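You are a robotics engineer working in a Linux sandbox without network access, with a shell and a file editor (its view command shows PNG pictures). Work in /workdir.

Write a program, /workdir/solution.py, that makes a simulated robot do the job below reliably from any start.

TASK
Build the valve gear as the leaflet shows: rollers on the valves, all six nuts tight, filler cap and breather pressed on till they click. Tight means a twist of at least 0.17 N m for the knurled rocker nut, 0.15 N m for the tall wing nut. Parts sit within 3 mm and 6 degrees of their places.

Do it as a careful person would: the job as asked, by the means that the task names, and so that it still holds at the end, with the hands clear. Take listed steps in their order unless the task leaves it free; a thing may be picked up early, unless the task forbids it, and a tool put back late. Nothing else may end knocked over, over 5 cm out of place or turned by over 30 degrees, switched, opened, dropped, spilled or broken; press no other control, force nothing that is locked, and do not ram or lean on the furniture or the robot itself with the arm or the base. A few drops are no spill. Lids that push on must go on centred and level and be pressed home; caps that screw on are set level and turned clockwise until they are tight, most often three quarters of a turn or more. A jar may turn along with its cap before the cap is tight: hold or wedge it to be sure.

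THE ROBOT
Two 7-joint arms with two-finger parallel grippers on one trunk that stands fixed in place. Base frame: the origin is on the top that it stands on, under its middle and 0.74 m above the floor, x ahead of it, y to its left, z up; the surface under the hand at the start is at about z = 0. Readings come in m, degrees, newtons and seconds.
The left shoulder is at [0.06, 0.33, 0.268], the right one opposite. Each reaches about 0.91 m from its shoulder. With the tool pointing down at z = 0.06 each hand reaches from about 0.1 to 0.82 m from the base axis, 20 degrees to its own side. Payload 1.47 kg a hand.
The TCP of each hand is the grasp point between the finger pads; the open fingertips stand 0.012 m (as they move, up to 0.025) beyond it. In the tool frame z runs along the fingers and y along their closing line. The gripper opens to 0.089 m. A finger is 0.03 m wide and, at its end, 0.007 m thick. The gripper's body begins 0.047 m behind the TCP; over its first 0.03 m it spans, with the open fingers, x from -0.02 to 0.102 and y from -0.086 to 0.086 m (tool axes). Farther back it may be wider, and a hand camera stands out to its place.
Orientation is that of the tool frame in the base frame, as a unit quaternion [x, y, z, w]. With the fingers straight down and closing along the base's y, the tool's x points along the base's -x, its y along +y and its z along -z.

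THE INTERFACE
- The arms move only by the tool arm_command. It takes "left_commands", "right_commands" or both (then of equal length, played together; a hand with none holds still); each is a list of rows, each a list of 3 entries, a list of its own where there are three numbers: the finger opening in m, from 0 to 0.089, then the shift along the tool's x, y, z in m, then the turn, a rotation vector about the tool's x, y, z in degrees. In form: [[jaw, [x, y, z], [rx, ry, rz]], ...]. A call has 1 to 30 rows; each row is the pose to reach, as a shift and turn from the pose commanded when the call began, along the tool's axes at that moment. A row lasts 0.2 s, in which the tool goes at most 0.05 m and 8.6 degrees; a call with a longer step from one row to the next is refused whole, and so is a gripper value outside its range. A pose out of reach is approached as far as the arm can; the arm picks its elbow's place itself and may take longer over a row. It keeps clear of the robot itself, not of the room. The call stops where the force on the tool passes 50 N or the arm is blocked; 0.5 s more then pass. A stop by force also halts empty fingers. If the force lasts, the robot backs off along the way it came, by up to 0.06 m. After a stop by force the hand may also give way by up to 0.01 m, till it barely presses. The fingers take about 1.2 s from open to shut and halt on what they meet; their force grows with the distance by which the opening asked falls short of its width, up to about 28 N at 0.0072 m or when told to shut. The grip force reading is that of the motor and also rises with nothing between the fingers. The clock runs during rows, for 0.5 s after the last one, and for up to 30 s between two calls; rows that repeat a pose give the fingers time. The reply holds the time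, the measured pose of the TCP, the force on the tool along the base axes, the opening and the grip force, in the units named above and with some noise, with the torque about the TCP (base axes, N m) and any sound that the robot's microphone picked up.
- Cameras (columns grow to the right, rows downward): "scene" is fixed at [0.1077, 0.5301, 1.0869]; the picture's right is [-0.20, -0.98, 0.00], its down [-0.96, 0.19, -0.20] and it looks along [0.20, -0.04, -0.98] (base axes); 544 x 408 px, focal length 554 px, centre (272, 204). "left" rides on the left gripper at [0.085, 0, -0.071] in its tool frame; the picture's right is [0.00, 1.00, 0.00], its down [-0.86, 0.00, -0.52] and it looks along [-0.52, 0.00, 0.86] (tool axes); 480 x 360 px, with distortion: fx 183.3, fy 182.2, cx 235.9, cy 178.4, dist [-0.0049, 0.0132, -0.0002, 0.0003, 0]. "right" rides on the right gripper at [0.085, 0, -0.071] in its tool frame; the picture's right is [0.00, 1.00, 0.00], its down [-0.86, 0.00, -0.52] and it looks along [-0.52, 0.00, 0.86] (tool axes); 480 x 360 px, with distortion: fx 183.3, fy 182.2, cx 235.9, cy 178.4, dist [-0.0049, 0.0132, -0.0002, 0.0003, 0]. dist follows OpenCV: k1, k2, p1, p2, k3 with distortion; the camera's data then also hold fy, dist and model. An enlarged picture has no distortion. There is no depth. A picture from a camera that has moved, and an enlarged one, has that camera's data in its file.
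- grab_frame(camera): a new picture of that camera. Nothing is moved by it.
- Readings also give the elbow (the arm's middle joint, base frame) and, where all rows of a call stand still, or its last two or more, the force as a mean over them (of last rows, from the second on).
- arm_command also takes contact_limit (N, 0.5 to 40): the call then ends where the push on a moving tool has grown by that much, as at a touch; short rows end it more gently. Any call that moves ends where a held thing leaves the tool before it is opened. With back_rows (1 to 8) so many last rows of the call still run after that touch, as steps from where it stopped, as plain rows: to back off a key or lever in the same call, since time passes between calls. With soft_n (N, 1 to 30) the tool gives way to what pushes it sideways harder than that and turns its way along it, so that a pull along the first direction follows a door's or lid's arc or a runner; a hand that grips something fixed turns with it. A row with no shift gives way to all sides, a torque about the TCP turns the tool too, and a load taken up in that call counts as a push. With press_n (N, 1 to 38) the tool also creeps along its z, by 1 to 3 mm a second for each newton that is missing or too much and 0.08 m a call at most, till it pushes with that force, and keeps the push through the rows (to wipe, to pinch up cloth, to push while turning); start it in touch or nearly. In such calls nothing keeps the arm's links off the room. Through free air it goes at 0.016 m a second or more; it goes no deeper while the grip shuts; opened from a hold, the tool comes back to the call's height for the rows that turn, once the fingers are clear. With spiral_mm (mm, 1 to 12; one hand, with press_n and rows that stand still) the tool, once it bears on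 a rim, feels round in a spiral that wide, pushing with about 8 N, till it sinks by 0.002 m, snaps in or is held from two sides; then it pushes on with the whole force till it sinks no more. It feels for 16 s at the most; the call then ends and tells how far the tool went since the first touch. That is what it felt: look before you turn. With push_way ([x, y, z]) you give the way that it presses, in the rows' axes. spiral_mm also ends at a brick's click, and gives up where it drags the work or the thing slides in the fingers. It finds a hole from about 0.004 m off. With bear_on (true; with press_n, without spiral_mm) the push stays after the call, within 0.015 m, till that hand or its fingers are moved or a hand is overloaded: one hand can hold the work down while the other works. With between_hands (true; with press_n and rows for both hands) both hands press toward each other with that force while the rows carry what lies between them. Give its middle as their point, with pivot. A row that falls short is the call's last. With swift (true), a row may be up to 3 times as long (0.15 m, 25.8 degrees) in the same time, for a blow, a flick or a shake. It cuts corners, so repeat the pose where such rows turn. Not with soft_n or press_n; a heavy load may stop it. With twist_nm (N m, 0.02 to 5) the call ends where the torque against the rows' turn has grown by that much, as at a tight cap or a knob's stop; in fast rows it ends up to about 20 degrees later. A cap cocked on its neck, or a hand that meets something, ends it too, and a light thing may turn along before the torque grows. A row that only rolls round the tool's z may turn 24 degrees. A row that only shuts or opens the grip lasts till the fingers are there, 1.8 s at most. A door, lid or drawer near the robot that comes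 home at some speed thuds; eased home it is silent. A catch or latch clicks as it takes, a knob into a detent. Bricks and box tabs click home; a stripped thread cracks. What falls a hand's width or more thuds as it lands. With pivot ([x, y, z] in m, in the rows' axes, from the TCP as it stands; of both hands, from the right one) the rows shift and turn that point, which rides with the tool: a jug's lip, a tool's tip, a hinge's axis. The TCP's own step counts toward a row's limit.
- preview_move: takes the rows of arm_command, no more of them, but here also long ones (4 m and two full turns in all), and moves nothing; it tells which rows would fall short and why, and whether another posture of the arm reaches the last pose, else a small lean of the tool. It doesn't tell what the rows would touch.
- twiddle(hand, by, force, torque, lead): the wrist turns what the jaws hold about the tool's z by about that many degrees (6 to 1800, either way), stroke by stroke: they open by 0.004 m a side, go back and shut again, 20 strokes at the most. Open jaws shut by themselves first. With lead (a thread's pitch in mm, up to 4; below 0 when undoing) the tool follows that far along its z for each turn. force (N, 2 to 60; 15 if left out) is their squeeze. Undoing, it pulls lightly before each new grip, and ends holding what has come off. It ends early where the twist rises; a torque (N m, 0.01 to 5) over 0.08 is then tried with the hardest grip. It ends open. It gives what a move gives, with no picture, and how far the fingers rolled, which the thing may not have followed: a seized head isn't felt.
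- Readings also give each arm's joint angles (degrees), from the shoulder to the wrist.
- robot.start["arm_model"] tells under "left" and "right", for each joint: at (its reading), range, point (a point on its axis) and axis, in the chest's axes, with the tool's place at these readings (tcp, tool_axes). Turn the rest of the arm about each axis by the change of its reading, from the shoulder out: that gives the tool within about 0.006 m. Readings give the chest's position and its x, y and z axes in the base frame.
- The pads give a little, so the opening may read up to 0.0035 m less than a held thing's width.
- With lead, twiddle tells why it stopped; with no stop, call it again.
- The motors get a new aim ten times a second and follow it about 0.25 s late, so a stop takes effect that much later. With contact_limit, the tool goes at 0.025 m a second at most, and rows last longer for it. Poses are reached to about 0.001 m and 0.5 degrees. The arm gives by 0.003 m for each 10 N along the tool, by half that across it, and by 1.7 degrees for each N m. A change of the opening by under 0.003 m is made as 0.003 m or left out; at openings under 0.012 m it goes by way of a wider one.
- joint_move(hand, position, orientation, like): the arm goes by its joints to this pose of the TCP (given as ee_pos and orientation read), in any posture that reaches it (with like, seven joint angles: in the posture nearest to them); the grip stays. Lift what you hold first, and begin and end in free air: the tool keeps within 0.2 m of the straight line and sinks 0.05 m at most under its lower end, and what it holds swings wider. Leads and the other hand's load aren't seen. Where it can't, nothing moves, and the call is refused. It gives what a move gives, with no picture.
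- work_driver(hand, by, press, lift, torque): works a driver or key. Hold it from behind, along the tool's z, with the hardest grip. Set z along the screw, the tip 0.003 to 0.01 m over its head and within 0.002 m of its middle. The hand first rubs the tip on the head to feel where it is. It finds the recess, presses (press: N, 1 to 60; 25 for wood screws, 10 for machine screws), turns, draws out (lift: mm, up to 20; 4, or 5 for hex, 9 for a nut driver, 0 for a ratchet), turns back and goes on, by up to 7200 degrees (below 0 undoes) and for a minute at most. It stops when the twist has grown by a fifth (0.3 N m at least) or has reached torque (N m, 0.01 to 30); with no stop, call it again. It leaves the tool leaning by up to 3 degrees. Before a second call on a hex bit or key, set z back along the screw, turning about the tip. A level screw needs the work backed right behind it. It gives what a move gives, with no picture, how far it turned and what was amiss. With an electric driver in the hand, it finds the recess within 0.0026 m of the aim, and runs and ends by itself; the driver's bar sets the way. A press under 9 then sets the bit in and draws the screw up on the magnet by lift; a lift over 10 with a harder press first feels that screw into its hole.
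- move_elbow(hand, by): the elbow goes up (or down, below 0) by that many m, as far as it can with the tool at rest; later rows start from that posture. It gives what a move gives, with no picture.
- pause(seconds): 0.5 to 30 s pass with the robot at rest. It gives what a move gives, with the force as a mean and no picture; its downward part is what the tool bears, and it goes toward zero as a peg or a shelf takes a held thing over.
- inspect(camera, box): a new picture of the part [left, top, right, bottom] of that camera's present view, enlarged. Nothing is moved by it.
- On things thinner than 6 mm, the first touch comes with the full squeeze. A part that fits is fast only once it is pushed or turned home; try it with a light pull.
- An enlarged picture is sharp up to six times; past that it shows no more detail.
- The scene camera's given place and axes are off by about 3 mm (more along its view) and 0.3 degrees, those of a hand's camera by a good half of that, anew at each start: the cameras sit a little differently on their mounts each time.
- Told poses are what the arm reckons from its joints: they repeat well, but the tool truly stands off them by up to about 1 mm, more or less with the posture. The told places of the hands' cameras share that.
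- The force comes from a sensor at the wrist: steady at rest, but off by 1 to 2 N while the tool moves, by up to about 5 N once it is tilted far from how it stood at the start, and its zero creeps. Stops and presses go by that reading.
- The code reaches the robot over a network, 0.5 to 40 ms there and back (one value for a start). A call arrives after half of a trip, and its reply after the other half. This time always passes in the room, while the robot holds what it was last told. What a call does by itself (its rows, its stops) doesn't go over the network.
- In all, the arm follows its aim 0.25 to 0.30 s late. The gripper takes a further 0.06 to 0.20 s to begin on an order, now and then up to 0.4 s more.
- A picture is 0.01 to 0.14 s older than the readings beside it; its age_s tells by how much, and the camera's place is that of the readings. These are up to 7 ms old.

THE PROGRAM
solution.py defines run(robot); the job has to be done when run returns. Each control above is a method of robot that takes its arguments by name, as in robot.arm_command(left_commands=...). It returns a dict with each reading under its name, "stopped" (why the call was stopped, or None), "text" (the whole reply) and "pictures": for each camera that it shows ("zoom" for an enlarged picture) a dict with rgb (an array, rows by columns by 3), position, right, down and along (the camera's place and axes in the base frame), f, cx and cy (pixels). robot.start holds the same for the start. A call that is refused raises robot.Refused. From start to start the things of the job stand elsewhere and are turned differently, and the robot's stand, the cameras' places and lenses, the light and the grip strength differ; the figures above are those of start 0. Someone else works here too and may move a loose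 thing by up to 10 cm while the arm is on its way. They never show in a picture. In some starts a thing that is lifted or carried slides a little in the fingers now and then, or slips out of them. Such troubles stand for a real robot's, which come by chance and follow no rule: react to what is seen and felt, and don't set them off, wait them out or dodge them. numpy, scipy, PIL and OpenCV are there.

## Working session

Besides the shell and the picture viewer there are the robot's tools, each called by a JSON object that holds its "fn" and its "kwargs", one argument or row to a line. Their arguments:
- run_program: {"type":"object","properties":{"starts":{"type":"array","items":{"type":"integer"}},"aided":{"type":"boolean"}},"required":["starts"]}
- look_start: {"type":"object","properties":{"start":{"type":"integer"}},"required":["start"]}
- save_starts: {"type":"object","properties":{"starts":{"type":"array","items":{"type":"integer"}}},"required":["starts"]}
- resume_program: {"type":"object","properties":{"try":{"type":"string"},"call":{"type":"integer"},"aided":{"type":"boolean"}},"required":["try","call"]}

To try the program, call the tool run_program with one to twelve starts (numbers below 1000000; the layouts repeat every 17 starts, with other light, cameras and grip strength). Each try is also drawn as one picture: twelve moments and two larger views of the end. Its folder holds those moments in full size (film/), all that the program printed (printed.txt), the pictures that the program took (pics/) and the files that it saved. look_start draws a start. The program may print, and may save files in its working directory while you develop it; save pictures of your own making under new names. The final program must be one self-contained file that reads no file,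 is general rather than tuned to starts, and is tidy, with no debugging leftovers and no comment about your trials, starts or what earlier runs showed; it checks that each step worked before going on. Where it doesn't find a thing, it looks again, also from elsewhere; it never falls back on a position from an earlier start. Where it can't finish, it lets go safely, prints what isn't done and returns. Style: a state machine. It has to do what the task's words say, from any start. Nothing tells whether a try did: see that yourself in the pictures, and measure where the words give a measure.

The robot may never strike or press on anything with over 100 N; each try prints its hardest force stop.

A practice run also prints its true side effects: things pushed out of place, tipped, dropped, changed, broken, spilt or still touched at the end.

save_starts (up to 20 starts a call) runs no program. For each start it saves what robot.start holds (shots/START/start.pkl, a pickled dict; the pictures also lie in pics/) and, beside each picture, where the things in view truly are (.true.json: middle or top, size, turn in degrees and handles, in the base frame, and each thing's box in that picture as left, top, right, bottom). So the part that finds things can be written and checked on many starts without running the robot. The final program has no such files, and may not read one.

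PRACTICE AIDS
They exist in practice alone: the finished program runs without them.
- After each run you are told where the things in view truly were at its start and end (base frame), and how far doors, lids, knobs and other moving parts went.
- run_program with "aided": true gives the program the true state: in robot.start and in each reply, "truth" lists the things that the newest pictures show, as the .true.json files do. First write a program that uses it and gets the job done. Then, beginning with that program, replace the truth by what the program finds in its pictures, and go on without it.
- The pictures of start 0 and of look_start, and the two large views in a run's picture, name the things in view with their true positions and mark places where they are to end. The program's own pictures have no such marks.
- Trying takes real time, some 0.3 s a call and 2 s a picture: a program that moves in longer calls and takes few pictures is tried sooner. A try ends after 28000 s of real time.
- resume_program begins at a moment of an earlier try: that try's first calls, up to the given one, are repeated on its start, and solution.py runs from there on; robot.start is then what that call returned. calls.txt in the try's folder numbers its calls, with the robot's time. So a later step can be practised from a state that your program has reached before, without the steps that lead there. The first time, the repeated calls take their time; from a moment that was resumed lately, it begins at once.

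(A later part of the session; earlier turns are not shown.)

```bash
cd /workdir; for s in 87 91 94 97 100 106 85 89; do echo == $s; grep -h "  from\|plan drag\|forced drag\|touched\|pressing\|dragged" runs/032_start$s/log.txt | cut -c1-170; done | head -150; cat dev/src/55_moves.py
```

```text
== 87
  plan drag (299.5,-199.4,51.6) yaw -74.8 tilt 0.1v [ 0.02  -0.075 -0.   ] grasp None -0.1
  from [ 298. -186.   23.]
  touched [ 0.  -0.1 -3.9] [ 0.1 -0.5  0.1]
  pressing [ 0.3 -0.4  0.5]
  dragged [ 20.  -75.4  -5.3] [ 0.1 -0.4  0.6] None
  plan drag (311.7,55.1,32.4) yaw -0.1 tilt 0.1v [0.021 0.021 0.   ] grasp 3.3 -0.4
  from [310.  46.   4.]
  touched [-0.4 -0.5 -0.5] [0.4 0.  0.4]
  pressing [0.4 0.4 2.5]
  dragged [20.6 20.3 -0.4] [-0.2 -1.   2.7] None
  plan drag (279.1,-104.4,52.0) yaw 179.9 tilt 1.0v [0.042 0.024 0.   ] grasp 5.7 -0.1
  from [ 268. -105.   24.]
  touched [ 0.3  0.3 -3.8] [ 0.3 -0.4 -0.2]
  pressing [ 0.4 -0.2 -0.2]
  dragged [42.  24.  -5.3] [ 0.1 -0.5 -0.5] None
== 91
  plan drag (318.1,260.3,44.4) yaw 34.6 tilt 17.4v [-0.03  0.    0.  ] grasp None 4.9
  from [283. 260.  10.]
  touched [ 0.4 -0.2 -3.9] [ 0.3 -0.3 -0.7]
  pressing [ 0.5 -0.3 -0.8]
  dragged [-29.9  -0.2  -5.4] [ 0.6 -0.4 -0.7] None
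  plan drag (221.8,399.5,44.0) yaw 180.0 tilt 26.1v [-0.042  0.156 -0.   ] grasp None 2.2
  from [236. 372.  10.]
  touched [ 0.2  0.1 -3.9] [ 0.2 -0.3 -0.6]
  pressing [ 0.3 -0.4 -0.5]
  dragged [-41.5 157.   -4.6] [ 0.3 -0.3 -0.5] None
  plan drag (306.8,262.2,36.1) yaw -0.0 tilt 0.5v [ 0.072 -0.    -0.   ] grasp None 2.5
  from [284. 259.   7.]
  touched [ 0.6  0.  -3.5] [ 0.7 -0.2 -0.8]
  pressing [-0.5  0.8  3.1]
  dragged [72.4 -0.2 -5.2] [ 0.4 -0.4 -0.9] None
  forced drag (218.5,461.4,45.0) yaw 180.0 tilt 11.6v [-0.031  0.116 -0.   ]
  from [222. 451.  10.]
  touched [ 0.5 -0.1 -2.8] [ 1.  -0.3 -0.4]
  pressing [ 0.4 -1.2  2.6]
  dragged [-30.4 115.2  -4.3] [ 1.1 -0.2 -0.8] None
  forced drag (215.0,429.6,43.8) yaw 131.2 tilt 16.5v [-0.042  0.156 -0.   ]
  from [214. 424.  10.]
  touched [ 0.6 -0.1 -0.4] [ 0.6 -0.9  0. ]
  pressing [ 1.1 -1.5  2.9]
  dragged [-41.5 156.4  -1.8] [ 0.5 -1.1 -0.7] None
== 94
  plan drag (271.8,418.6,33.4) yaw -0.0 tilt 8.6v [ 0.023 -0.006 -0.   ] grasp None 4.1
  from [237. 418.   4.]
  touched [ 0.2  0.1 -1.3] [-0.1  0.1  0.3]
  pressing [-0.7  0.   2.9]
  dragged [ 2.6 -0.1 -1.3] [-0.9  0.2  3.3] stopped in row 3 (left hand): the force on the tool changed by as much as was asked; the commanded pose now lies on the row's 
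  plan drag (275.0,419.1,34.4) yaw 180.0 tilt 8.0v [ 0.023 -0.006 -0.   ] grasp None 4.5
  from [240. 417.   4.]
  touched [-0.1  0.2 -1.3] [-0.6  0.   0.1]
  pressing [-0.9 -0.1  2.6]
  dragged [23.2 -6.6 -1.3] [-2.1 -0.4  3.2] None
  plan drag (279.0,416.5,35.2) yaw 160.8 tilt 12.0v [ 0.03 -0.   -0.  ] grasp None 1.5
  from [262. 412.   4.]
  touched [ 0.5  0.  -0.6] [-0.5 -0.2 -0.1]
  pressing [-1.5 -0.4  3.2]
  dragged [30.7 -0.4 -1. ] [-2.1  0.1  3.8] None
== 97
  plan drag (262.0,-33.3,33.1) yaw 90.1 tilt 2.3v [-0.12 -0.    0.  ] grasp None 2.2
  from [289. -46.   4.]
  touched [-0.  -0.7 -0.5] [-0.4 -0.1  0.6]
  pressing [-1.  -0.4  2.5]
  dragged [-15.2  -1.6  -0.5] [-0.1 -2.3  1.1] stopped in row 8 (left hand): the force on the tool changed by as much as was asked; the commanded pose now lies on the row
  plan drag (251.4,-34.8,33.3) yaw 98.9 tilt 3.6v [-0.078 -0.     0.   ] grasp None 2.9
  from [278. -46.   4.]
  touched [-0.5 -0.6 -0.7] [-0.4  0.   0.6]
  pressing [-1.   0.3  2.6]
  dragged [-7.7 -1.9 -0.7] [-1.6 -2.3  2.1] stopped in row 6 (left hand): the force on the tool changed by as much as was asked; the commanded pose now lies on the row's 
  plan drag (246.5,-34.5,32.8) yaw 90.1 tilt 2.3v [-0.078 -0.     0.   ] grasp None 4.0
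  from [273. -46.   4.]
  touched [ 0.1 -0.1  0.8] [-0.1 -0.2  0.5]
  pressing [0.3 0.4 2.3]
  dragged [-5.2 -1.4  2. ] [-0.4  0.   0.2] stopped in row 5 (left hand): the force on the tool changed by as much as was asked; the commanded pose now lies on the row's 
  plan drag (257.0,-34.5,33.2) yaw 90.1 tilt 2.3v [-0.078 -0.     0.   ] grasp None 5.7
  from [273. -46.   4.]
  touched [ 0.2 -0.3 -0.7] [-0.7 -0.1  1.1]
  pressing [-1.1  0.7  3.2]
  dragged [-14.1  -2.4  -0.6] [-1.2 -2.7  2.7] stopped in row 8 (left hand): the force on the tool changed by as much as was asked; the commanded pose now lies on the row
  plan drag (235.2,-34.8,32.7) yaw 90.1 tilt 0.0v [-0.078 -0.     0.   ] grasp None 6.4
  from [264. -47.   4.]
  touched [0.1 0.1 2.5] [-0.6 -0.3  0.8]
  pressing [-1.3  0.4  3.2]
  dragged [-78.5   0.    1.3] [-0.4  0.   0.4] None
  plan drag (237.9,-36.4,33.7) yaw 90.1 tilt 6.3v [-0.078 -0.     0.   ] grasp None 8.4
  from [264. -47.   4.]
  touched [0.5 0.4 0.5] [-0.6  0.   1.4]
  pressing [-1.   0.5  3.4]
  dragged [-1.4 -0.4  0.7] [-1.9 -0.3  3.6] stopped in row 3 (left hand): the force on the tool changed by as much as was asked; the commanded pose now lies on the row's 
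  plan drag (261.5,-34.6,33.2) yaw 98.9 tilt 3.6v [-0.078 -0.     0.   ] grasp None 8.7
  from [264. -47.   4.]
  touched [ 0.2 -1.1 -0.2] [-0.7 -0.3  0.8]
  pressing [-0.9 -0.1  2.9]
  dragged [-18.4  -2.2   0. ] [-1.4  0.1  3.2] stopped in row 9 (left hand): the force on the tool changed by as much as was asked; the commanded pose now lies on the row
  forced drag (223.2,109.4,40.6) yaw -163.2 tilt 0.0v [-0.029 -0.008  0.   ]
  from [221. 112.   8.]
  touched [ 0.2 -0.3 -0.4] [-0.5 -0.3  0.9]
  pressing [-1.   0.4  3.6]
  dragged [-28.6  -7.9  -2.3] [-0.4 -0.3  0.6] None
  forced drag (200.8,89.6,41.1) yaw -107.7 tilt 0.6v [-0.029 -0.008  0.   ]
  from [213.  93.  10.]
  touched [ 0.5 -0.3 -0.8] [-0.4 -0.4  1.1]
  pressing [-0.9  0.7  3.9]
  dragged [-28.3  -8.4  -0.8] [1.7 0.9 7.4] None
== 100
  plan drag (314.3,369.1,33.1) yaw 0.2 tilt 6.5v [ 0.023 -0.006  0.   ] grasp None 3.2
  from [278. 369.   4.]
  touched [ 1.2 -0.1 -0.6] [-0.5 -0.2  0.6]
  pressing [-1.  -0.1  3. ]
  dragged [24.4 -6.4 -1.2] [-1.7 -0.2  3.7] None
  plan drag (314.2,366.7,32.7) yaw 85.6 tilt 4.2v [0.12 0.   0.  ] grasp None 0.1
  from [300. 366.   4.]
  touched [ 0.1 -0.2 -0. ] [-0.4  0.1  0.1]
  pressing [-1.4  0.4  2.6]
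  dragged [ 2.4  0.1 -0.1] [-1.   0.1  2.8] stopped in row 3 (left hand): the force on the tool changed by as much as was asked; the commanded pose now lies on the row's 
  forced drag (224.4,520.2,40.8) yaw -179.8 tilt 1.2v [-0.039  0.067  0.   ]
  from [221. 511.   8.]
  touched [-0.3  0.2 -0.3] [-0.1 -0.6  0.1]
  pressing [-0.9 -1.6  3.2]
  dragged [-39.2  67.   -2.3] [-0.1 -0.9  0.2] None
  forced drag (189.1,476.9,40.9) yaw 166.5 tilt 2.9v [-0.021 -0.021 -0.   ]
  from [195. 487.  10.]
  touched [ 0.6 -0.1 -0.4] [ 0.1 -1.3  0.6]
  pressing [-0.7 -1.8  4.3]
  dragged [-20.3 -20.8  -0.3] [ 0.9 -0.8  3.1] None
  forced drag (395.5,490.9,39.1) yaw 0.2 tilt 0.1v [0.03 0.   0.  ]
  from [391. 491.   7.]
  touched [0.7 0.7 0.6] [-0.6 -0.8  0. ]
  pressing [-1.6 -1.5  3.1]
  dragged [30.5  0.2  0.5] [-1.4 -2.1  5.5] None
== 106
  plan drag (255.0,314.7,33.2) yaw 90.2 tilt 16.8v [0.042 0.    0.   ] grasp None 3.1
  from [241. 308.   4.]
  touched [-0.3  0.  -1.1] [0.3 0.1 0.1]
  pressing [-0.8 -0.1  3. ]
  dragged [27.3  0.5 -1. ] [-1.8 -1.   4.2] stopped in row 10 (left hand): the force on the tool changed by as much as was asked; the commanded pose now lies on the row's
  plan drag (273.2,314.4,35.4) yaw 161.0 tilt 11.9v [0.048 0.    0.   ] grasp None 1.4
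  from [268. 309.   4.]
  touched [ 0.4 -0.4 -0.7] [ 0.4 -0.2  0. ]
  pressing [-0.9  0.1  3.2]
  dragged [48.1 -0.2 -2.3] [ 0.3 -0.2 -0.7] None
  plan drag (310.4,391.1,32.4) yaw 0.2 tilt 0.1v [ 0.026 -0.015  0.   ] grasp 4.4 -0.3
  from [310. 393.   4.]
  touched [ 0.3  0.  -0.7] [ 0.2 -0.5  0.2]
  pressing [-0.5 -1.   2.7]
  dragged [13.5 -7.1 -0.7] [-0.1 -0.6  2.6] stopped in row 7 (left hand): the force on the tool changed by as much as was asked; the commanded pose now lies on the row's 
  plan drag (322.3,395.8,32.7) yaw -94.6 tilt 4.9v [0.029 0.008 0.   ] grasp 4.4 -0.4
  from [316. 390.   4.]
  touched [ 0.2 -0.1 -0.6] [ 0.3 -0.6 -0.2]
  pressing [ 0.1 -1.4  2.4]


# ---------------------------------------------------------------- moving and looking

def between(start, end, fraction):
    turned = spin(fraction * spin_of(end @ inverse(start)))
    return pose(start[:3, 3] + fraction * (end[:3, 3] - start[:3, 3]), turned @ start[:3, :3])


def line(start, end, step=0.04, degrees=7.5):
    """Tool poses from start to end, a row apart, with a gentle start and stop."""
    count = int(np.ceil(max(span(end[:3, 3], start[:3, 3]) / step, span(spin_of(end @ inverse(start))) / degrees, 1)))
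    return [between(start, end, f) for f in (np.append(np.arange(count) + 0.5, count) / count if count > 1 else [1.0])]


def raised(T, height):
    return shift(z=max(0.0, height - T[2, 3])) @ T


def swung(a, b):
    """The least rotation that takes direction a to direction b."""
    axis = np.cross(a, b)
    return pose(axes=spin(unit(axis if span(axis) > 1e-9 else np.cross(a, (0.3, 0.5, 0.8))) * angle(a, b)))


def stops_on(poses, at):
    """Where to stop next on a way through poses, the best first: as far on as the way is fairly straight."""
    gone = np.cumsum([0] + [span(a[:3, 3], b[:3, 3]) for a, b in zip(poses, poses[1:])])
    return sorted(range(len(poses) - 1, at, -2), key=lambda i: abs(gone[i] - gone[at] - 0.3))


class Arm:
    """One arm with its gripper and camera."""

    def __init__(self, robot, side, bench):
        self.robot, self.side, self.bench = robot, side, bench
        self.chain, self.mount = Chain(robot.start, side), pose()
        self.lens = robot.start["pictures"][side]
        self.load = self.hold = self.held_width = None  # the part in the fingers, its pose in the tool frame, its width
        self.sounds = ""
        self.read(robot.start)
        self.aim, self.opening = self.T, min(self.width, WIDEST)  # what was last commanded

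    def read(self, reply):
        side = self.side
        self.T = pose(reply[side + "_ee_pos"], Rotation.from_quat(reply[side + "_orientation"]).as_matrix())
        self.q = np.array(reply[side + "_joint angles"])
        self.width, self.force = reply[side + "_width"], np.array(reply[side + "_wrist_force"])
        self.reply, self.torque = reply, np.array(reply[side + "_torque"])
        self.sounds += str(reply.get("heard") or "")
        if self.load:
            self.load.T = self.T @ self.hold

    def call(self, control, aim=None, **arguments):
        """Calls a control that moves the arm, and keeps track of the commanded pose, which rows start from."""
        try:
            self.read(getattr(self.robot, control)(**arguments))
        except self.robot.Refused as refusal:
            raise Trouble(f"{control} was refused: {refusal}") from refusal
        followed = aim is not None and not self.reply["stopped"] and self.off(aim) < 0.003
        self.aim = between(aim, self.T, 0.25) if followed else self.T
        return self.reply

    def rows(self, rows, **options):
        """Plays rows of (opening, shift, turn) given in the tool's present axes."""
        opening, step, turned = rows[-1]
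        commands = [[float(jaw), [float(v) for v in a], [float(v) for v in b]] for jaw, a, b in rows]
        self.call("arm_command", self.aim @ pose(step, spin(turned)), **{self.side + "_commands": commands}, **options)
        self.opening = opening
        trace(self, rows, options)  #DBG
        return self.reply

    def follow(self, poses, opening=None, **options):
        opening = self.opening if opening is None else opening
        while True:
            count = 1
            while count < min(30, len(poses)) and span(spin_of(inverse(self.aim) @ poses[count])) < 165:
                count += 1
            steps, poses = [inverse(self.aim) @ T for T in poses[:count]], poses[count:]
            reply = self.rows([(opening, step[:3, 3], spin_of(step)) for step in steps], **options)
            if reply["stopped"] or not poses or self.off(poses[0]) > 0.06:
                return reply
            poses = line(self.aim, poses[0]) + poses[1:]

    def off(self, T):
        """How far the tool is from T, a degree counting as 2 mm."""
        return max(span(self.T[:3, 3], T[:3, 3]), 2 * MM * span(spin_of(inverse(self.T) @ T)))

    def arrive(self, T):
        if self.reply["stopped"] or self.off(T) > 0.02:
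            raise Trouble(f"the arm fell short by {self.off(T):.3f} m: {self.reply['stopped']}")

    def go(self, T, opening=None, step=0.04):
        self.follow(line(self.aim, T, step) + [T], opening)
        self.arrive(T)

    def feel(self, T, limit, step=0.002):
        """Goes slowly towards T and tells whether a touch stopped it."""
        return bool(self.follow(line(self.aim, T, step, 2) + [T], contact_limit=limit)["stopped"])

    def reaches(self, T, opening):
        """Whether the robot itself finds a posture for T that keeps clear of its own body."""
        step = inverse(self.aim) @ T
        row = [opening, step[:3, 3].tolist(), spin_of(step).tolist()]
        text = self.robot.preview_move(**{self.side + "_commands": [row]})["text"]
        if "short by" in text: say('  preview', show(T), text[:400].replace('\n', ' | '))  #DBG
        return "short by" not in text or ("another posture" in text and "no clear" not in text)

    def jaw(self, opening):
        return self.rows([(opening, (0, 0, 0), (0, 0, 0))] * 2)

    def push(self, force, turns=(0,) * 5, **options):
        """Presses straight down, standing still or turning about the vertical."""
        down = -self.T[2, :3]
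        return self.rows([(self.opening, (0, 0, 0), a * down) for a in turns], press_n=force, push_way=down.tolist(),
                         **options)

    def body(self, opening=None):
        """The gripper and its load in the tool frame."""
        solids = gripper(round(max(self.width, opening or 0) / MM))
        return solids + self.load.shape.solids.at(self.hold) if self.load else solids

    def is_clear(self, poses, body, obstacles):
        """Whether the hand keeps off all things on this way; over its two ends it may pass closer."""
        ends = [(T[:2, 3], min(obstacles.gap(body.at(T)) - MM, 0.005)) for T in (poses[0], poses[-1])]
        return all(obstacles.gap(body.at(T)) >= min([0.015] + [gap + 0.15 * span(T[:2, 3], at) for at, gap in ends])
                   for T in poses[1:-1])

    def strain_along(self, poses):
        """The worst strain on the way if the joints follow these poses by least steps, and the last posture."""
        way = [self.q]
        for T in poses:
            q, reached = self.chain.solve(T, way[-1][None], 6)
            if not reached[0]:
                return np.inf, self.q
            way.append(q[0])
        return self.chain.strain(np.array(way[1:])).max(), way[-1]

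    @property
    def bend(self):
        """The sign of the wrist's bend if that is to be kept, else 0: flipping over would swing a load wide."""
        return np.sign(self.q[5]) if self.load else 0

    def unwind(self):
        """Rolls the wrist back from the end of its range, where screwing may have left it."""
        if abs(self.q[6]) > 168:
            self.feel(self.aim @ turn(Z, 18 * np.sign(self.q[6])), 8)

    def travel(self, T, then=(), opening=None, bend=0):
        """Goes through free air to T, in a posture from which the poses in then can be reached as well."""
        self.unwind()
        body, obstacles, bend = self.body(opening), self.bench.obstacles(self.load), bend or self.bend
        (posture,), (strain,) = self.chain.postures([[T, *then]], self.q, bend)
        if strain > HARD:
            raise Trouble("no posture reaches there")
        allowed, start, awkward = max(strain, self.chain.strain(self.q[None])[0]) + 0.5, self.aim, []
        for height in (0, 0.1, 0.16, 0.22):
            corners = [start, raised(start, height), raised(T, height), T]
            legs = [(a, b) for a, b in zip(corners, corners[1:]) if not np.allclose(a, b)]
            way = [start] + [step for a, b in legs for step in line(a, b)]
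            if len(way) < 26 and self.is_clear([start] + [s for a, b in legs for s in line(a, b, 0.015)], body, obstacles):
                worst, q = self.strain_along(way + [s for a, b in zip((T, *then), then) for s in line(a, b)])
                is_bent_right = q[5] * posture[5] > 0 or not bend and q[5] > 0
                if worst <= allowed and self.chain.strain(q[None])[0] <= strain + 0.5 and is_bent_right:
                    if self.follow(way[1:] + [T], opening)["stopped"] or self.off(T) < 0.02:
                        return self.arrive(T)
                    awkward = []
                    break
                if worst < HARD:
                    awkward.append(way)
        if not self.swing(T, then, opening, bend, body, obstacles):
            if not awkward:
                raise Trouble("no clear way leads there")
            self.follow(awkward[0][1:] + [T], opening)
            self.arrive(T)

    def swing(self, T, then, opening, bend, body, obstacles):
        """Travels by the joints, well above the work, where straight moves would wind the arm up; false if it cannot."""
        ways = []
        for height, back in itertools.product((0.2, 0.27, 0.36), (0.0, 0.06, 0.11)):
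            begin, end = (raised(P @ shift(z=-back * (P[2, 3] < height)), height) for P in (self.aim, T))
            rise, first = self.strain_along(line(self.aim, begin))
            (last,), (strain,) = self.chain.postures([[end, T, *then]], first, bend)
            cost = max(rise, strain) + self.chain.strain(last[None])[0] + 0.2 * len(ways) + 4 * (last[5] * bend < 0)
            if cost == np.inf:
                continue
            for legs in itertools.islice(self.chain.ways(first, last), 8):
                poses = list(self.chain.frames(np.vstack(legs))[0])
                if self.is_clear(line(self.aim, begin) + poses + line(end, T), body, obstacles):
                    ways.append((cost, begin, legs))
                    break
            if ways and ways[-1][0] < 2:
                break
        if not ways:
            return False
        _, begin, legs = min(ways, key=lambda way: way[0])
        say('  swing', show(self.T), np.round(self.q), '->', show(T), np.round(legs[-1][-1]), len(legs))  #DBG
        if self.off(begin) > 0.01:
            self.follow(line(self.aim, begin))
        for joints in legs:
            self.follow_joints(joints)
        self.go(T, opening)
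        return True

    def follow_joints(self, joints):
        """Goes through a row of postures, with stops that keep the tool to their way; by rows where that is refused."""
        poses, at = self.chain.frames(joints)[0], 0
        while at < len(joints) - 1:
            stop = next((i for i in stops_on(poses, at)[:5] if self.joint_move(poses[i], joints[i])), None)
            if stop is None:
                stop = min(at + 3, len(joints) - 1)
                self.go(poses[stop])
            at = stop

    def joint_move(self, T, posture):
        """Goes by the joints to T; false if the robot refuses."""
        try:
            self.call("joint_move", hand=self.side, position=T[:3, 3].tolist(), like=posture.tolist(),
                      orientation=Rotation.from_matrix(T[:3, :3]).as_quat().tolist())
        except Trouble as trouble:
            open('trace.txt', 'a').write(f'refused {np.round(posture)} {show(T)} {trouble}\n')  #DBG
            return False
        trace(self, [], f'joint_move {np.round(posture)}')  #DBG
        self.arrive(T)
        return True

    def picture(self, points=None, margin=0.0):
        """A picture from where the camera is, enlarged to hold the points with a margin round them."""
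        if points is None:
            reply = self.robot.grab_frame(camera=self.side)
        else:
            whole = Picture(self.lens, self.T, self.width, self.mount)
            whole.T = self.T @ CAMERA
            pixels = np.clip(whole.project(points), 0, whole.size)
            half = (pixels.max(0) - pixels.min(0)) / 2 + margin * whole.scale(np.mean(points, 0))
            half = np.array([4, 3]) * int(np.clip(np.ceil(max(half / (4, 3))), 10, whole.size[1] // 6))
            middle = np.clip(np.round((pixels.max(0) + pixels.min(0)) / 2), half, whole.size - half)
            box = [int(v) for v in (*(middle - half), *(middle + half))]
            reply = self.robot.inspect(camera=self.side, box=box)
        data = reply["pictures"][self.side if points is None else "zoom"]
        picture = Picture(data, self.T, self.width, self.mount)
        note_picture(self, picture, reply)  #DBG
        return picture

    def look(self, points, distance, margin, unlike=(), yaw=None, opening=None, at=None):
        """Takes the camera to where it sees the points from above, but unlike from some earlier eyes; takes a picture."""
        middle, solids = points.mean(0), self.bench.solids(at)
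        sights = [-Z] + [spin(Z * a) @ spin(Y * lean) @ -Z for lean in (18, 36) for a in range(0, 360, 45)]
        views = []
        for sight in sights:
            eye = middle - distance * sight
            cost = abs(angle(sight, -Z) - 18 * isinstance(at, Part)) / 50 + 4 * solids.hide(points, eye).mean() + sum(
                2.5 * max(0.0, 1 - angle(sight, middle - earlier) / 33) for earlier in unlike)
            for heading in (yaw_of(self.T) if yaw is None else yaw) + np.arange(0, 360, 45):
                R = swung(-Z, sight) @ tool_down(heading, 12)
                T = pose(eye - carry(R, CAMERA[:3, 3])) @ R
                turned = span(spin_of(T @ inverse(self.T))) if yaw is None else 2 * abs(wrap(heading - yaw))
                views.append((cost + turned / 200 + angle(T[:3, 2], -Z) / 100, T))
        views = sorted(views, key=lambda view: view[0])[:70]
        postures, strains = self.chain.postures([[T] for _, T in views], self.q)
        body, obstacles, tries = self.body(opening), self.bench.obstacles(self.load), 0
        for i in np.argsort([cost for cost, _ in views] + 0.7 * strains + effort(self.q, postures)):
            if strains[i] < 2.5 and tries < 4 and obstacles.gap(body.at(views[i][1])) > 0.018:
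                try:
                    self.travel(views[i][1], opening=opening)
                    return self.picture(points, margin)
                except Trouble as trouble:
                    say('view failed', trouble)  #DBG
                    tries += 1
        raise Trouble("the camera cannot be brought there")
```

```bash
cd /workdir; grep -v "^known\|  swing\|  true\|CHOOSE\|IDENTIFY\|  head <\|RECOVER\|recognised" runs/032_start87/log.txt | cut -c1-170 | sed -n 95,175p
```

```text
554 cpu195 LAY_DOWN 18 breather
  laid (440.1,71.9,-0.1) yaw 30.1 tilt 0.1 [ 0.1 -0.5  0.6]
566 cpu195 MEASURE 18 pushrod
566 cpu195 PLAN 18 pushrod
566 cpu197 MEASURE 18 cover
  examined pushrod [348, 350] <(311.4,80.9,3.7) yaw -1.8 tilt 89.9v m256 e0.68 t0.87> from (309.3,10.9,3.9) yaw 88.3 tilt 89.8
  third view 352 <(309.3,11.1,3.5) yaw 101.5 tilt 89.9 m378 e0.67 t0.87>
589 cpu213 PLAN 18 cover
  plan move (352.8,-116.5,93.3) yaw -176.2 tilt 0.3v G (-0.0,0.0,92.8) yaw 0.0 tilt 0.0v w 0.027600000000000003 open 0.04 0.0 3.1
589 cpu218 PICK 18 cover
  pre-grasp 356 <(353.3,-116.1,-0.1) yaw -175.9 tilt 0.2 m1145 e0.58 t0.88> [ 0.2  0.1 -0.6]
  gripped 0.0281 [ 0.  -0.4 -0.2] [-0.4  0.1 -0.1]
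  hold 363 <(353.0,-115.4,54.8) yaw -176.0 tilt 0.3 m1052 e0.49 t0.87> [0.6 0.  0.2] [0.1 0.1 0. ] <(352.8,-115.4,54.8) yaw -176.0 tilt 0.2 m1051 e0.49 t0.87> [0.8 0.1 0.
606 cpu219 LAY_DOWN 18 cover
  laid (390.8,-117.2,-0.6) yaw -179.5 tilt 0.2 [-0.1  0.  -1.6]
617 cpu219 MEASURE 18 pushrod
617 cpu219 PLAN 18 pushrod
  preview (311.7,55.1,32.4) yaw -0.1 tilt 0.1v left hand would fall short: row 1 (row 1: joint 7 at its end (1 is at the shoulder); short by 0.102 m and 84.0 degrees; ano
  plan drag (311.7,55.1,32.4) yaw -0.1 tilt 0.1v [0.021 0.021 0.   ] grasp 3.3 -0.4
617 cpu223 DRAG 18 pushrod
  from [310.  46.   4.]
  touched [-0.4 -0.5 -0.5] [0.4 0.  0.4]
  pressing [0.4 0.4 2.5]
  dragged [20.6 20.3 -0.4] [-0.2 -1.   2.7] None
639 cpu223 SEARCH 18 
  examined pushrod [423, 425] <(321.9,30.9,2.2) yaw 178.3 tilt 89.7 m213 e0.54 t0.89> from (322.3,101.4,-1.0) yaw -86.8 tilt 81.6
  examined knurled nut [427, 429] <(178.5,148.9,-1.4) yaw 71.5 tilt 77.3 m-28 e0.34 t0.16> from (172.1,147.7,22.8) yaw -103.4 tilt 62.0v
723 cpu265 SEARCH 18 
735 cpu274 MEASURE 18 pushrod
  examined pushrod [438, 440] <(322.3,31.2,3.6) yaw -86.9 tilt 89.9v m256 e0.68 t0.87> from (323.0,102.5,4.8) yaw -92.3 tilt 88.5
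  third view 442 <(324.3,101.1,3.4) yaw -32.0 tilt 90.0 m358 e0.63 t0.86>
762 cpu286 PLAN 18 pushrod
  plan move (323.3,66.1,19.3) yaw -1.7 tilt 0.0v G (-15.3,0.0,35.0) yaw 90.0 tilt 90.0 w 0.07 open 0.082 3.3 11.9
762 cpu287 PICK 18 pushrod
  pre-grasp 447 <(324.1,101.1,3.8) yaw -90.5 tilt 90.0 m148 e0.72 t0.98> [-0.2  0.  -0.2]
  gripped 0.0697 [ 0.1 -0.9  2.3] [ 0.8 -0.9  0.2]
  hold 454 <(324.2,101.3,58.5) yaw 89.0 tilt 89.8v m126 e0.67 t0.92> [ 0.4 -0.2  0. ] [ 0.  -0.   0.1] <(335.0,100.9,69.1) yaw -1.4 tilt 89.8 m119 e0.64 t0.88> [ 11.3  -0
781 cpu288 LAY_DOWN 18 pushrod
  preview (129.9,-146.7,21.2) yaw 150.3 tilt 0.2v left hand would fall short: row 1 (row 1: the arm would meet the robot's body; short by 0.035 m and 18.0 degrees; anothe
  laid (113.1,-177.9,4.3) yaw -32.0 tilt 90.0v [ 0.  -0.5  0.1]
799 cpu289 MEASURE 18 pushrod
  examined pushrod [465, 469] <(148.3,-116.6,4.3) yaw -29.2 tilt 89.9v m245 e0.68 t0.84> from (113.1,-177.9,4.0) yaw 148.0 tilt 90.0
  third view 471 <(114.3,-177.6,4.0) yaw 68.8 tilt 89.9 m354 e0.67 t0.84>
819 cpu300 PLAN 18 pushrod
  preview (131.3,-147.1,19.4) yaw 150.8 tilt 0.1v left hand would fall short: row 1 (row 1: the arm would meet the robot's body; short by 0.044 m and 58.0 degrees; anothe
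  plan move (131.3,-147.1,19.4) yaw 150.8 tilt 0.1v G (-15.3,-0.0,35.0) yaw 90.0 tilt 90.0 w 0.07 open 0.082 2.0 15.8
819 cpu301 PICK 18 pushrod
  pre-grasp 480 <(113.9,-178.0,3.6) yaw 60.5 tilt 89.9 m121 e0.74 t0.75> [-0.3 -0.4 -0.4]
  gripped 0.0697 [-0.1  0.   2.3] [ 0.8 -0.4  0.3]
  hold 487 <(114.0,-178.2,58.0) yaw 100.6 tilt 89.9 m106 e0.67 t0.75> [-0.7  0.  -0.1] [-0.  -0.  -0.1] <(115.0,-178.8,57.0) yaw 151.0 tilt 89.2 m114 e0.67 t0.81> [-1.9  
840 cpu302 LAY_DOWN 18 pushrod
  laid (100.3,-172.0,3.8) yaw 34.5 tilt 89.8 [-0.3 -0.5  0.1]
852 cpu303 MEASURE 18 pushrod
  examined pushrod [497, 499] <(100.3,-101.4,4.5) yaw 0.1 tilt 89.7v m201 e0.57 t0.80> from (100.3,-172.0,4.0) yaw -145.6 tilt 90.0v
861 cpu314 MEASURE 18 pushrod
  examined pushrod [502, 504] <(265.8,-82.3,4.3) yaw -135.5 tilt 90.0v m204 e0.52 t0.90> from (266.8,-82.0,2.7) yaw -173.4 tilt 87.8
877 cpu327 SEARCH 18 pushrod
view failed no clear way leads there
view failed no clear way leads there
view failed no clear way leads there
view failed no clear way leads there
936 cpu355 SEARCH 18 pushrod
view failed the arm fell short by 0.080 m: None
978 cpu380 MEASURE 18 pushrod
view failed no clear way leads there
view failed no clear way leads there
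view failed no clear way leads there
view failed no clear way leads there
TROUBLE MEASURE the camera cannot be brought there
994 cpu386 MEASURE 18 pushrod
view failed no clear way leads there
view failed no clear way leads there
view failed no clear way leads there
view failed no clear way leads there
TROUBLE MEASURE the camera cannot be brought there
994 cpu392 MEASURE 18 pushrod
view failed no clear way leads there
view failed no clear way leads there
view failed no clear way leads there
view failed no clear way leads there
TROUBLE MEASURE the camera cannot be brought there
```

```bash
cd /workdir; awk '$1>925 && $1<1030' runs/032_start87/trace.txt | cut -c1-230 | head -40; grep -v "^known\|  true\|CHOOSE\|IDENTIFY\|  head <\|RECOVER\|recognised" runs/032_start87/log.txt | cut -c1-170 | sed -n '/^936 /,$p' | grep -v "view failed no clear" | head -50
```

```text
935.8 1485 l n12  (423.8,119.0,257.3) yaw -91.6 tilt 13.4v w0.0297 F[-0.3, -0.5, -0.3] T[0.1, -0.01, -0.01] q[42, -1, -15, 111, 5, 82, -66] 
940.1 1490 l n0 joint_move [ -18.    1.  -10.  122.   25.   89. -128.] (400.8,393.6,206.4) yaw -86.8 tilt 39.5v w0.0297 F[0.2, -0.1, -0.4] T[0.0, 0.05, -0.02] q[13, 1, -40, 122, 25, 89, -128] 
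941.8 1492 l n0 joint_move [ -38.    1.   -8.  126.   31.   91. -148.] (363.6,460.0,199.9) yaw -92.2 tilt 48.1v w0.0297 F[-0.2, -0.5, -0.9] T[-0.03, -0.01, 0.02] q[-27, 2, -19, 126, 31, 91, -148] 
942.8 1492 l n2  (362.6,460.5,169.0) yaw -92.3 tilt 48.1v w0.0297 F[0.0, -0.3, 0.1] T[0.05, 0.02, 0.01] q[-27, 4, -19, 128, 32, 88, -151] 
951.1 1506 l n16  (342.7,-89.6,252.8) yaw -92.5 tilt 11.8v w0.0297 F[0.3, -0.3, -0.2] T[0.05, 0.06, -0.01] q[-7, -1, 60, 116, 10, 56, -45] 
964.0 1537 l n0 joint_move [ 19. -82.  23. 156.  19.  73. -29.] (227.7,151.9,336.3) yaw -61.0 tilt 31.5v w0.0297 F[0.6, -0.3, -0.2] T[0.06, 0.07, 0.01] q[20, -81, 22, 156, 17, 72, -27] 
966.0 1538 l n0 joint_move [  67. -107.   51.  154.   31.  103.   -9.] (-33.0,178.5,243.6) yaw -92.3 tilt 32.9v w0.0297 F[0.2, -0.4, -0.3] T[0.06, 0.01, 0.03] q[80, -92, 51, 156, 22, 95, 5] 
967.0 1539 l n0 joint_move [  77. -105.   62.  150.   33.  109.   -6.] (-70.6,215.0,210.4) yaw -99.1 tilt 37.4v w0.0297 F[-0.6, -1.1, -0.5] T[0.13, -0.1, 0.11] q[79, -102, 62, 150, 32, 107, -3] 
968.0 1539 l n2  (-69.7,214.4,210.7) yaw -99.1 tilt 36.7v w0.0297 F[-0.5, -0.3, -0.3] T[0.05, -0.09, 0.05] q[80, -100, 62, 151, 31, 106, -2] 
971.1 1546 l n0 joint_move [ 96. -72.  39. 119.   3.  92.  15.] (-169.9,224.8,488.3) yaw -119.6 tilt 47.5v w0.0297 F[0.1, -0.9, -0.8] T[0.0, 0.02, 0.0] q[95, -72, 39, 118, 4, 92, 14] 
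972.4 1547 l n0 joint_move [106. -45.  25. 113. -14.  83.  25.] (-135.1,81.9,526.5) yaw -108.2 tilt 40.0v w0.0297 F[0.1, -0.8, -0.3] T[0.07, 0.02, 0.02] q[103, -46, 26, 113, -12, 83, 24] 
973.5 1548 l n6  (-130.7,47.9,500.5) yaw -106.9 tilt 37.9v w0.0297 F[0.0, -0.3, -0.3] T[0.02, 0.01, 0.01] q[100, -41, 27, 114, -13, 81, 24] 
976.2 1551 l n0 joint_move [122.  12.  10. 107. -38.  84.  84.] (-130.2,-99.7,229.6) yaw -68.1 tilt 40.8v w0.0297 F[0.2, -0.5, -0.3] T[0.06, 0.0, 0.04] q[119, 12, 14, 107, -39, 84, 84] 
977.0 1552 l n0 joint_move [124.  17.   9. 106. -40.  84.  90.] (-129.1,-104.3,200.0) yaw -66.6 tilt 44.1v w0.0297 F[-0.2, -0.8, -0.4] T[0.08, -0.04, 0.09] q[120, 17, 14, 106, -41, 85, 90] 
977.9 1552 l n2  (-128.5,-103.2,184.6) yaw -66.6 tilt 43.9v w0.0297 F[-0.1, -0.8, -0.2] T[0.1, -0.03, 0.08] q[119, 18, 14, 107, -42, 83, 92] 
993.7 1595 l n11 {'contact_limit': 10} (-155.4,-97.0,213.2) yaw -66.6 tilt 43.9v w0.0297 F[0.5, -0.9, -0.7] T[0.1, 0.0, 0.09] q[121, 19, 15, 102, -40, 89, 91] 
1018.0 1676 l n2  (-155.8,-96.9,250.3) yaw -66.7 tilt 44.0v w0.0297 F[-0.2, -0.5, -0.5] T[0.06, -0.06, 0.06] q[121, 16, 16, 99, -40, 93, 88] 
936 cpu355 SEARCH 18 pushrod
  swing (423.8,119.0,257.3) yaw -91.6 tilt 13.4v [ 42.  -1. -15. 111.   5.  82. -66.] -> (362.9,460.6,168.8) yaw -92.3 tilt 48.0v [ -38.    1.   -8.  126.   31.   91. -14
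  swing (342.7,-89.6,252.8) yaw -92.5 tilt 11.8v [ -7.  -1.  60. 116.  10.  56. -45.] -> (-70.3,214.2,210.6) yaw -99.1 tilt 37.2v [  77. -105.   62.  150.   33.  109.   -
  swing (-69.7,214.4,210.7) yaw -99.1 tilt 36.7v [  80. -100.   62.  151.   31.  106.   -2.] -> (-87.6,-92.1,214.8) yaw -104.3 tilt 35.8v [119.   3.   7. 120. -37.  72.  
view failed the arm fell short by 0.080 m: None
  swing (-130.7,47.9,500.5) yaw -106.9 tilt 37.9v [100. -41.  27. 114. -13.  81.  24.] -> (-128.8,-104.2,184.9) yaw -66.6 tilt 44.0v [124.  17.   9. 106. -40.  84.  90.] 
978 cpu380 MEASURE 18 pushrod
TROUBLE MEASURE the camera cannot be brought there
994 cpu386 MEASURE 18 pushrod
TROUBLE MEASURE the camera cannot be brought there
994 cpu392 MEASURE 18 pushrod
TROUBLE MEASURE the camera cannot be brought there
994 cpu397 MEASURE 18 pushrod
TROUBLE MEASURE the camera cannot be brought there
994 cpu403 MEASURE 18 pushrod
TROUBLE MEASURE the camera cannot be brought there
994 cpu409 FINISH 18 pushrod
SKIPPED pushrod
1018 cpu409 MEASURE 17 pushrod
TROUBLE MEASURE the camera cannot be brought there
1018 cpu415 MEASURE 17 pushrod
TROUBLE MEASURE the camera cannot be brought there
1018 cpu421 MEASURE 17 pushrod
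TROUBLE MEASURE the camera cannot be brought there
1018 cpu427 MEASURE 17 pushrod
TROUBLE MEASURE the camera cannot be brought there
1018 cpu433 MEASURE 17 pushrod
TROUBLE MEASURE the camera cannot be brought there
1018 cpu439 MEASURE 17 pushrod
TROUBLE MEASURE the camera cannot be brought there
1018 cpu444 MEASURE 17 pushrod
TROUBLE MEASURE the camera cannot be brought there
1018 cpu450 MEASURE 17 pushrod
TROUBLE MEASURE the camera cannot be brought there
1018 cpu456 SEARCH 17 pushrod
  swing (-155.8,-96.9,250.3) yaw -66.7 tilt 44.0v [121.  16.  16.  99. -40.  93.  88.] -> (-86.4,-229.8,250.7) yaw -69.2 tilt 17.4v [153.  44. -66.  76.  22.  86.  23.] 1
view failed the arm fell short by 0.033 m: None
  swing (-130.3,-238.3,243.3) yaw -70.1 tilt 22.0v [148.  44. -53.  68.  12.  87.  33.] -> (-140.8,-213.4,223.2) yaw -24.3 tilt 29.5v [151.  36. -43.  80.  -5.  79.  92.]
view failed the arm fell short by 0.531 m: None
1071 cpu525 SEARCH 17 pushrod
  swing (-139.3,-91.6,215.1) yaw -33.9 tilt 32.8v [ 175.  118. -135.  106.   76.  121.   35.] -> (-114.7,-253.1,238.8) yaw -38.2 tilt 23.4v [135.  56. -60.  42.  24. 106.
view failed the arm fell short by 0.047 m: None
  swing (-123.3,-246.9,283.9) yaw -40.3 tilt 23.2v [139.  57. -68.  43.  30. 107.  56.] -> (-72.9,-225.9,254.7) yaw -80.7 tilt 15.0v [154.  41. -68.  81.  23.  83.   9.] 
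view failed the arm fell short by 0.020 m: None
  swing (-123.4,-247.1,283.9) yaw -40.3 tilt 23.2v [139.  57. -68.  43.  30. 107.  56.] -> (-114.0,281.8,245.2) yaw 53.2 tilt 20.7v [ 130.  -52.   32.  148.   11.   96. -
  swing (-114.8,281.6,245.1) yaw 53.6 tilt 21.0v [ 133.  -50.   30.  148.    9.   95. -159.] -> (240.8,349.1,264.4) yaw 143.5 tilt 6.4v [-13. -66.  -1. 157.   5.  87. 130
  swing (241.4,348.8,264.4) yaw 143.5 tilt 6.3v [-13. -66.  -0. 157.   5.  87. 130.] -> (199.9,-12.2,216.1) yaw 53.5 tilt 12.0v [ 71. -13.   2. 132. -10.  69. 131.] 1
  on head 622 pushrod <(264.2,-79.1,8.0) yaw -80.6 tilt 83.3v m114 e0.53 t1.00> <(257.7,-81.5,5.0) yaw -84.0 tilt 89.9v m102 e0.51 t0.91>
  swing (219.5,-110.5,143.7) yaw 53.2 tilt 6.3v [ 65.   6.   2. 125.   8.  49. 116.] -> (255.7,-75.0,143.7) yaw -171.9 tilt 6.4v [  65.   -5.    1.  128.   -6.   53. -102
  examined pushrod [624, 628] <(196.4,-89.6,3.8) yaw 95.9 tilt 89.9v m198 e0.48 t0.93> from (195.6,-90.4,-0.1) yaw 9.3 tilt 83.3
```

```bash
cd /workdir; grep -v "^known\|  swing\|  true\|CHOOSE\|IDENTIFY\|  head <\|RECOVER\|recognised\|third\|examined\|  hold\|pre-grasp\|preview" runs/032_start100/log.txt | cut -c1-150 | sed -n 62,135p
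```

```text
  check [255] <(316.1,512.5,84.1) yaw 164.9 tilt 0.1v m70 e0.62 t1.00> [ 1.  -0.2 -0.1] [-0.1 -0.7 -0.2] yaw 135 tilt 180/179.9
398 cpu98 MEASURE 17 pushrod
428 cpu112 PLAN 17 pushrod
  plan drag (314.3,369.1,33.1) yaw 0.2 tilt 6.5v [ 0.023 -0.006  0.   ] grasp None 3.2
428 cpu114 DRAG 17 pushrod
  from [278. 369.   4.]
  touched [ 1.2 -0.1 -0.6] [-0.5 -0.2  0.6]
  pressing [-1.  -0.1  3. ]
  dragged [24.4 -6.4 -1.2] [-1.7 -0.2  3.7] None
447 cpu114 SEARCH 17 
515 cpu142 MEASURE 17 pushrod
515 cpu142 PLAN 17 pushrod
515 cpu143 MEASURE 17 pushrod guide
527 cpu145 PLAN 17 pushrod guide
  plan move (187.8,387.7,23.2) yaw 0.6 tilt 0.0v G (0.0,0.0,23.2) yaw -0.0 tilt 0.0v w 0.058 open 0.088 2.5 8.1
527 cpu146 PICK 17 pushrod guide
  gripped 0.058 [-0.5  0.5 -0.2] [-0.   0.   0.4]
TROUBLE PICK the pushrod guide does not show in the fingers
558 cpu147 LAY_DOWN 17 pushrod guide
  laid (150.1,772.1,-0.2) yaw 60.1 tilt 0.2 [ 0.2  0.2 -0.1]
576 cpu149 MEASURE 17 pushrod
609 cpu162 PLAN 17 pushrod
609 cpu163 MEASURE 17 filler cap
621 cpu165 PLAN 17 filler cap
  plan move (257.1,278.2,49.6) yaw -74.9 tilt 11.2v G (-1.0,-3.6,28.4) yaw -105.0 tilt 11.3v w 0.0374 open 0.049 0.4 4.6
621 cpu166 PICK 17 filler cap
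  gripped 0.0375 [-0.7  0.2  0. ] [-0.1 -0.6 -0.1]
639 cpu166 LAY_DOWN 17 filler cap
  laid (89.8,562.8,-0.6) yaw 150.2 tilt 0.3 [-0.3  0.1 -0.1]
655 cpu167 MEASURE 17 pushrod
678 cpu182 PLAN 17 pushrod
678 cpu183 MEASURE 17 cover
684 cpu189 MEASURE 17 pushrod
700 cpu191 PLAN 17 pushrod
  plan drag (314.2,366.7,32.7) yaw 85.6 tilt 4.2v [0.12 0.   0.  ] grasp None 0.1
700 cpu193 DRAG 17 pushrod
  from [300. 366.   4.]
  touched [ 0.1 -0.2 -0. ] [-0.4  0.1  0.1]
  pressing [-1.4  0.4  2.6]
  dragged [ 2.4  0.1 -0.1] [-1.   0.1  2.8] stopped in row 3 (left hand): the force on the tool changed by as much as was asked; the commanded pose no
715 cpu193 SEARCH 17 
718 cpu203 MEASURE 17 pushrod
754 cpu221 PLAN 17 pushrod
754 cpu223 MEASURE 17 cover
782 cpu237 PLAN 17 cover
  plan move (410.5,265.1,94.2) yaw 107.9 tilt 0.4v G (0.0,0.0,92.8) yaw 105.0 tilt 0.0v w 0.027600000000000003 open 0.04 0.0 3.1
782 cpu242 PICK 17 cover
  gripped 0.0269 [-1.5  0.1  2.2] [-0.1 -0.5  0.8]
798 cpu242 LAY_DOWN 17 cover
  laid (440.8,272.6,1.0) yaw 0.2 tilt 0.4 [-0.4  0.  -2.2]
809 cpu243 MEASURE 17 pushrod
809 cpu243 PLAN 17 pushrod
809 cpu244 MEASURE 17 cover
815 cpu249 PLAN 17 cover
  plan move (441.2,272.4,93.4) yaw 150.2 tilt 0.1v G (0.0,0.0,92.8) yaw 150.0 tilt 0.0v w 0.027600000000000003 open 0.04 0.0 3.1
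815 cpu252 PICK 17 cover
  gripped 0.0281 [-1.4 -0.3  0.8] [ 0.   0.1 -0. ]
836 cpu253 LAY_DOWN 17 cover
  laid (440.6,273.3,0.7) yaw -0.1 tilt 0.1 [ 0.1 -0.2 -2.1]
847 cpu254 MEASURE 17 pushrod
865 cpu266 PLAN 17 pushrod
865 cpu267 MEASURE 17 cover
872 cpu273 PLAN 17 cover
  plan move (440.8,273.1,93.5) yaw 75.1 tilt 0.3v G (-0.0,0.0,92.8) yaw 75.0 tilt 0.0v w 0.027600000000000003 open 0.04 0.0 3.1
872 cpu277 PICK 17 cover
  gripped 0.0271 [ 0.  -0.6 -0.3] [ 0.   0.2 -0.3]
892 cpu278 LAY_DOWN 17 cover
  laid (440.7,273.5,0.5) yaw 0.1 tilt 0.3 [-0.5 -0.3 -2.3]
904 cpu278 MEASURE 17 pushrod
927 cpu292 PLAN 17 pushrod
TROUBLE PLAN no grasp reaches the pushrod
930 cpu293 SEARCH 17 pushrod
986 cpu314 SEARCH 17 pushrod
  on head 569 pushrod
```

```bash
cd /workdir; sed -n '/^678 cpu183/,/^700 /p' runs/032_start100/log.txt | cut -c1-200;  sed -n '/^527 cpu146/,/^576 /p' runs/032_start100/log.txt | cut -c1-260; grep -n "examined cover" runs/032_start100/log.txt | cut -c1-170
```

```text
678 cpu183 MEASURE 17 cover
  examined cover [396, 398] <(459.4,311.5,-2.6) yaw 104.0 tilt 2.4 m-977 e0.09 t0.28> from (450.7,319.6,2.7) yaw 0.2 tilt 3.8
684 cpu189 CHOOSE 17 cover
684 cpu189 MEASURE 17 pushrod
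  examined pushrod [400, 402] <(335.0,364.7,3.7) yaw -91.4 tilt 89.9v m267 e0.70 t0.89> from (335.3,364.7,4.0) yaw 178.7 tilt 90.0
  third view 404 <(265.1,366.4,3.8) yaw -25.7 tilt 89.9 m385 e0.66 t0.92>
700 cpu191 PLAN 17 pushrod
527 cpu146 PICK 17 pushrod guide
  swing (237.0,396.2,134.8) yaw -133.6 tilt 12.7v [  21.  -56.  -30.  170.  -34.   77. -116.] -> (187.8,387.7,68.2) yaw 0.6 tilt 0.0v [ -70.  -43.   21.  144. -165.  -78.  124.] 2
  pre-grasp 329 <(187.9,388.3,-0.2) yaw 30.6 tilt 0.0 m197 e0.91 t0.62> [ 0.1  0.6 -0.2]
  gripped 0.058 [-0.5  0.5 -0.2] [-0.   0.   0.4]
  true [0.1 0.3 0.1] yaw -150 tilt 0/0.1
  hold 336 <(188.0,387.8,55.0) yaw -0.2 tilt 0.2 m-129 e0.17 t0.06> [ 0.2 -0.1 -0.1] [-0.1  0.   0.8] <(167.6,387.6,61.2) yaw 0.2 tilt 16.2 m-23 e0.18 t0.48> [-20.3  -0.1  -6.2] [  0.3 -16.3   0.4]
TROUBLE PICK the pushrod guide does not show in the fingers
554 cpu147 RECOVER 17 pushrod guide
  holding 0.058  (187.7,387.8,78.4) yaw 0.6 tilt 0.3v
558 cpu147 LAY_DOWN 17 pushrod guide
  preview (149.4,772.3,24.6) yaw 60.0 tilt 0.4v left hand would fall short: row 1 (row 1: joint 5 at its end (1 is at the shoulder); short by 0.244 m and 37.0 degrees; another posture of the arm reaches the last pose)
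  swing (187.9,388.3,117.5) yaw 0.6 tilt 0.3v [ -62.  -30.   26.  162. -163.  -47.  129.] -> (149.4,772.3,64.6) yaw 60.0 tilt 0.4v [ -48.   35.  -49.   86. -153.  -72.  140.] 1
  laid (150.1,772.1,-0.2) yaw 60.1 tilt 0.2 [ 0.2  0.2 -0.1]
576 cpu149 CHOOSE 17 pushrod guide
225:  examined cover [396, 398] <(459.4,311.5,-2.6) yaw 104.0 tilt 2.4 m-977 e0.09 t0.28> from (450.7,319.6,2.7) yaw 0.2 tilt 3.8
250:  examined cover [427, 429] <(411.2,264.9,1.4) yaw 2.9 tilt 0.4 m2443 e0.64 t0.81> from (411.1,264.8,0.1) yaw 3.0 tilt 0.1
269:  examined cover [455, 457] <(441.3,272.3,0.6) yaw 0.2 tilt 0.1 m3032 e0.73 t0.91> from (440.9,272.8,0.0) yaw 0.2 tilt 0.0
286:  examined cover [482, 484] <(441.3,273.0,0.7) yaw 0.1 tilt 0.3 m2766 e0.68 t0.85> from (440.6,273.3,0.0) yaw -0.1 tilt 0.0
368:  examined cover [607, 609] <(441.2,272.6,0.4) yaw 0.1 tilt 0.1 m3072 e0.71 t0.91> from (440.7,273.3,0.0) yaw 0.1 tilt 0.0
385:  examined cover [634, 636] <(441.4,272.9,1.1) yaw 0.1 tilt 0.1 m2895 e0.68 t0.90> from (440.9,273.0,0.0) yaw 0.3 tilt 0.0
402:  examined cover [661, 663] <(441.8,273.5,1.1) yaw -0.7 tilt 0.3 m2641 e0.64 t0.86> from (441.2,273.4,0.0) yaw -0.3 tilt 0.0
```

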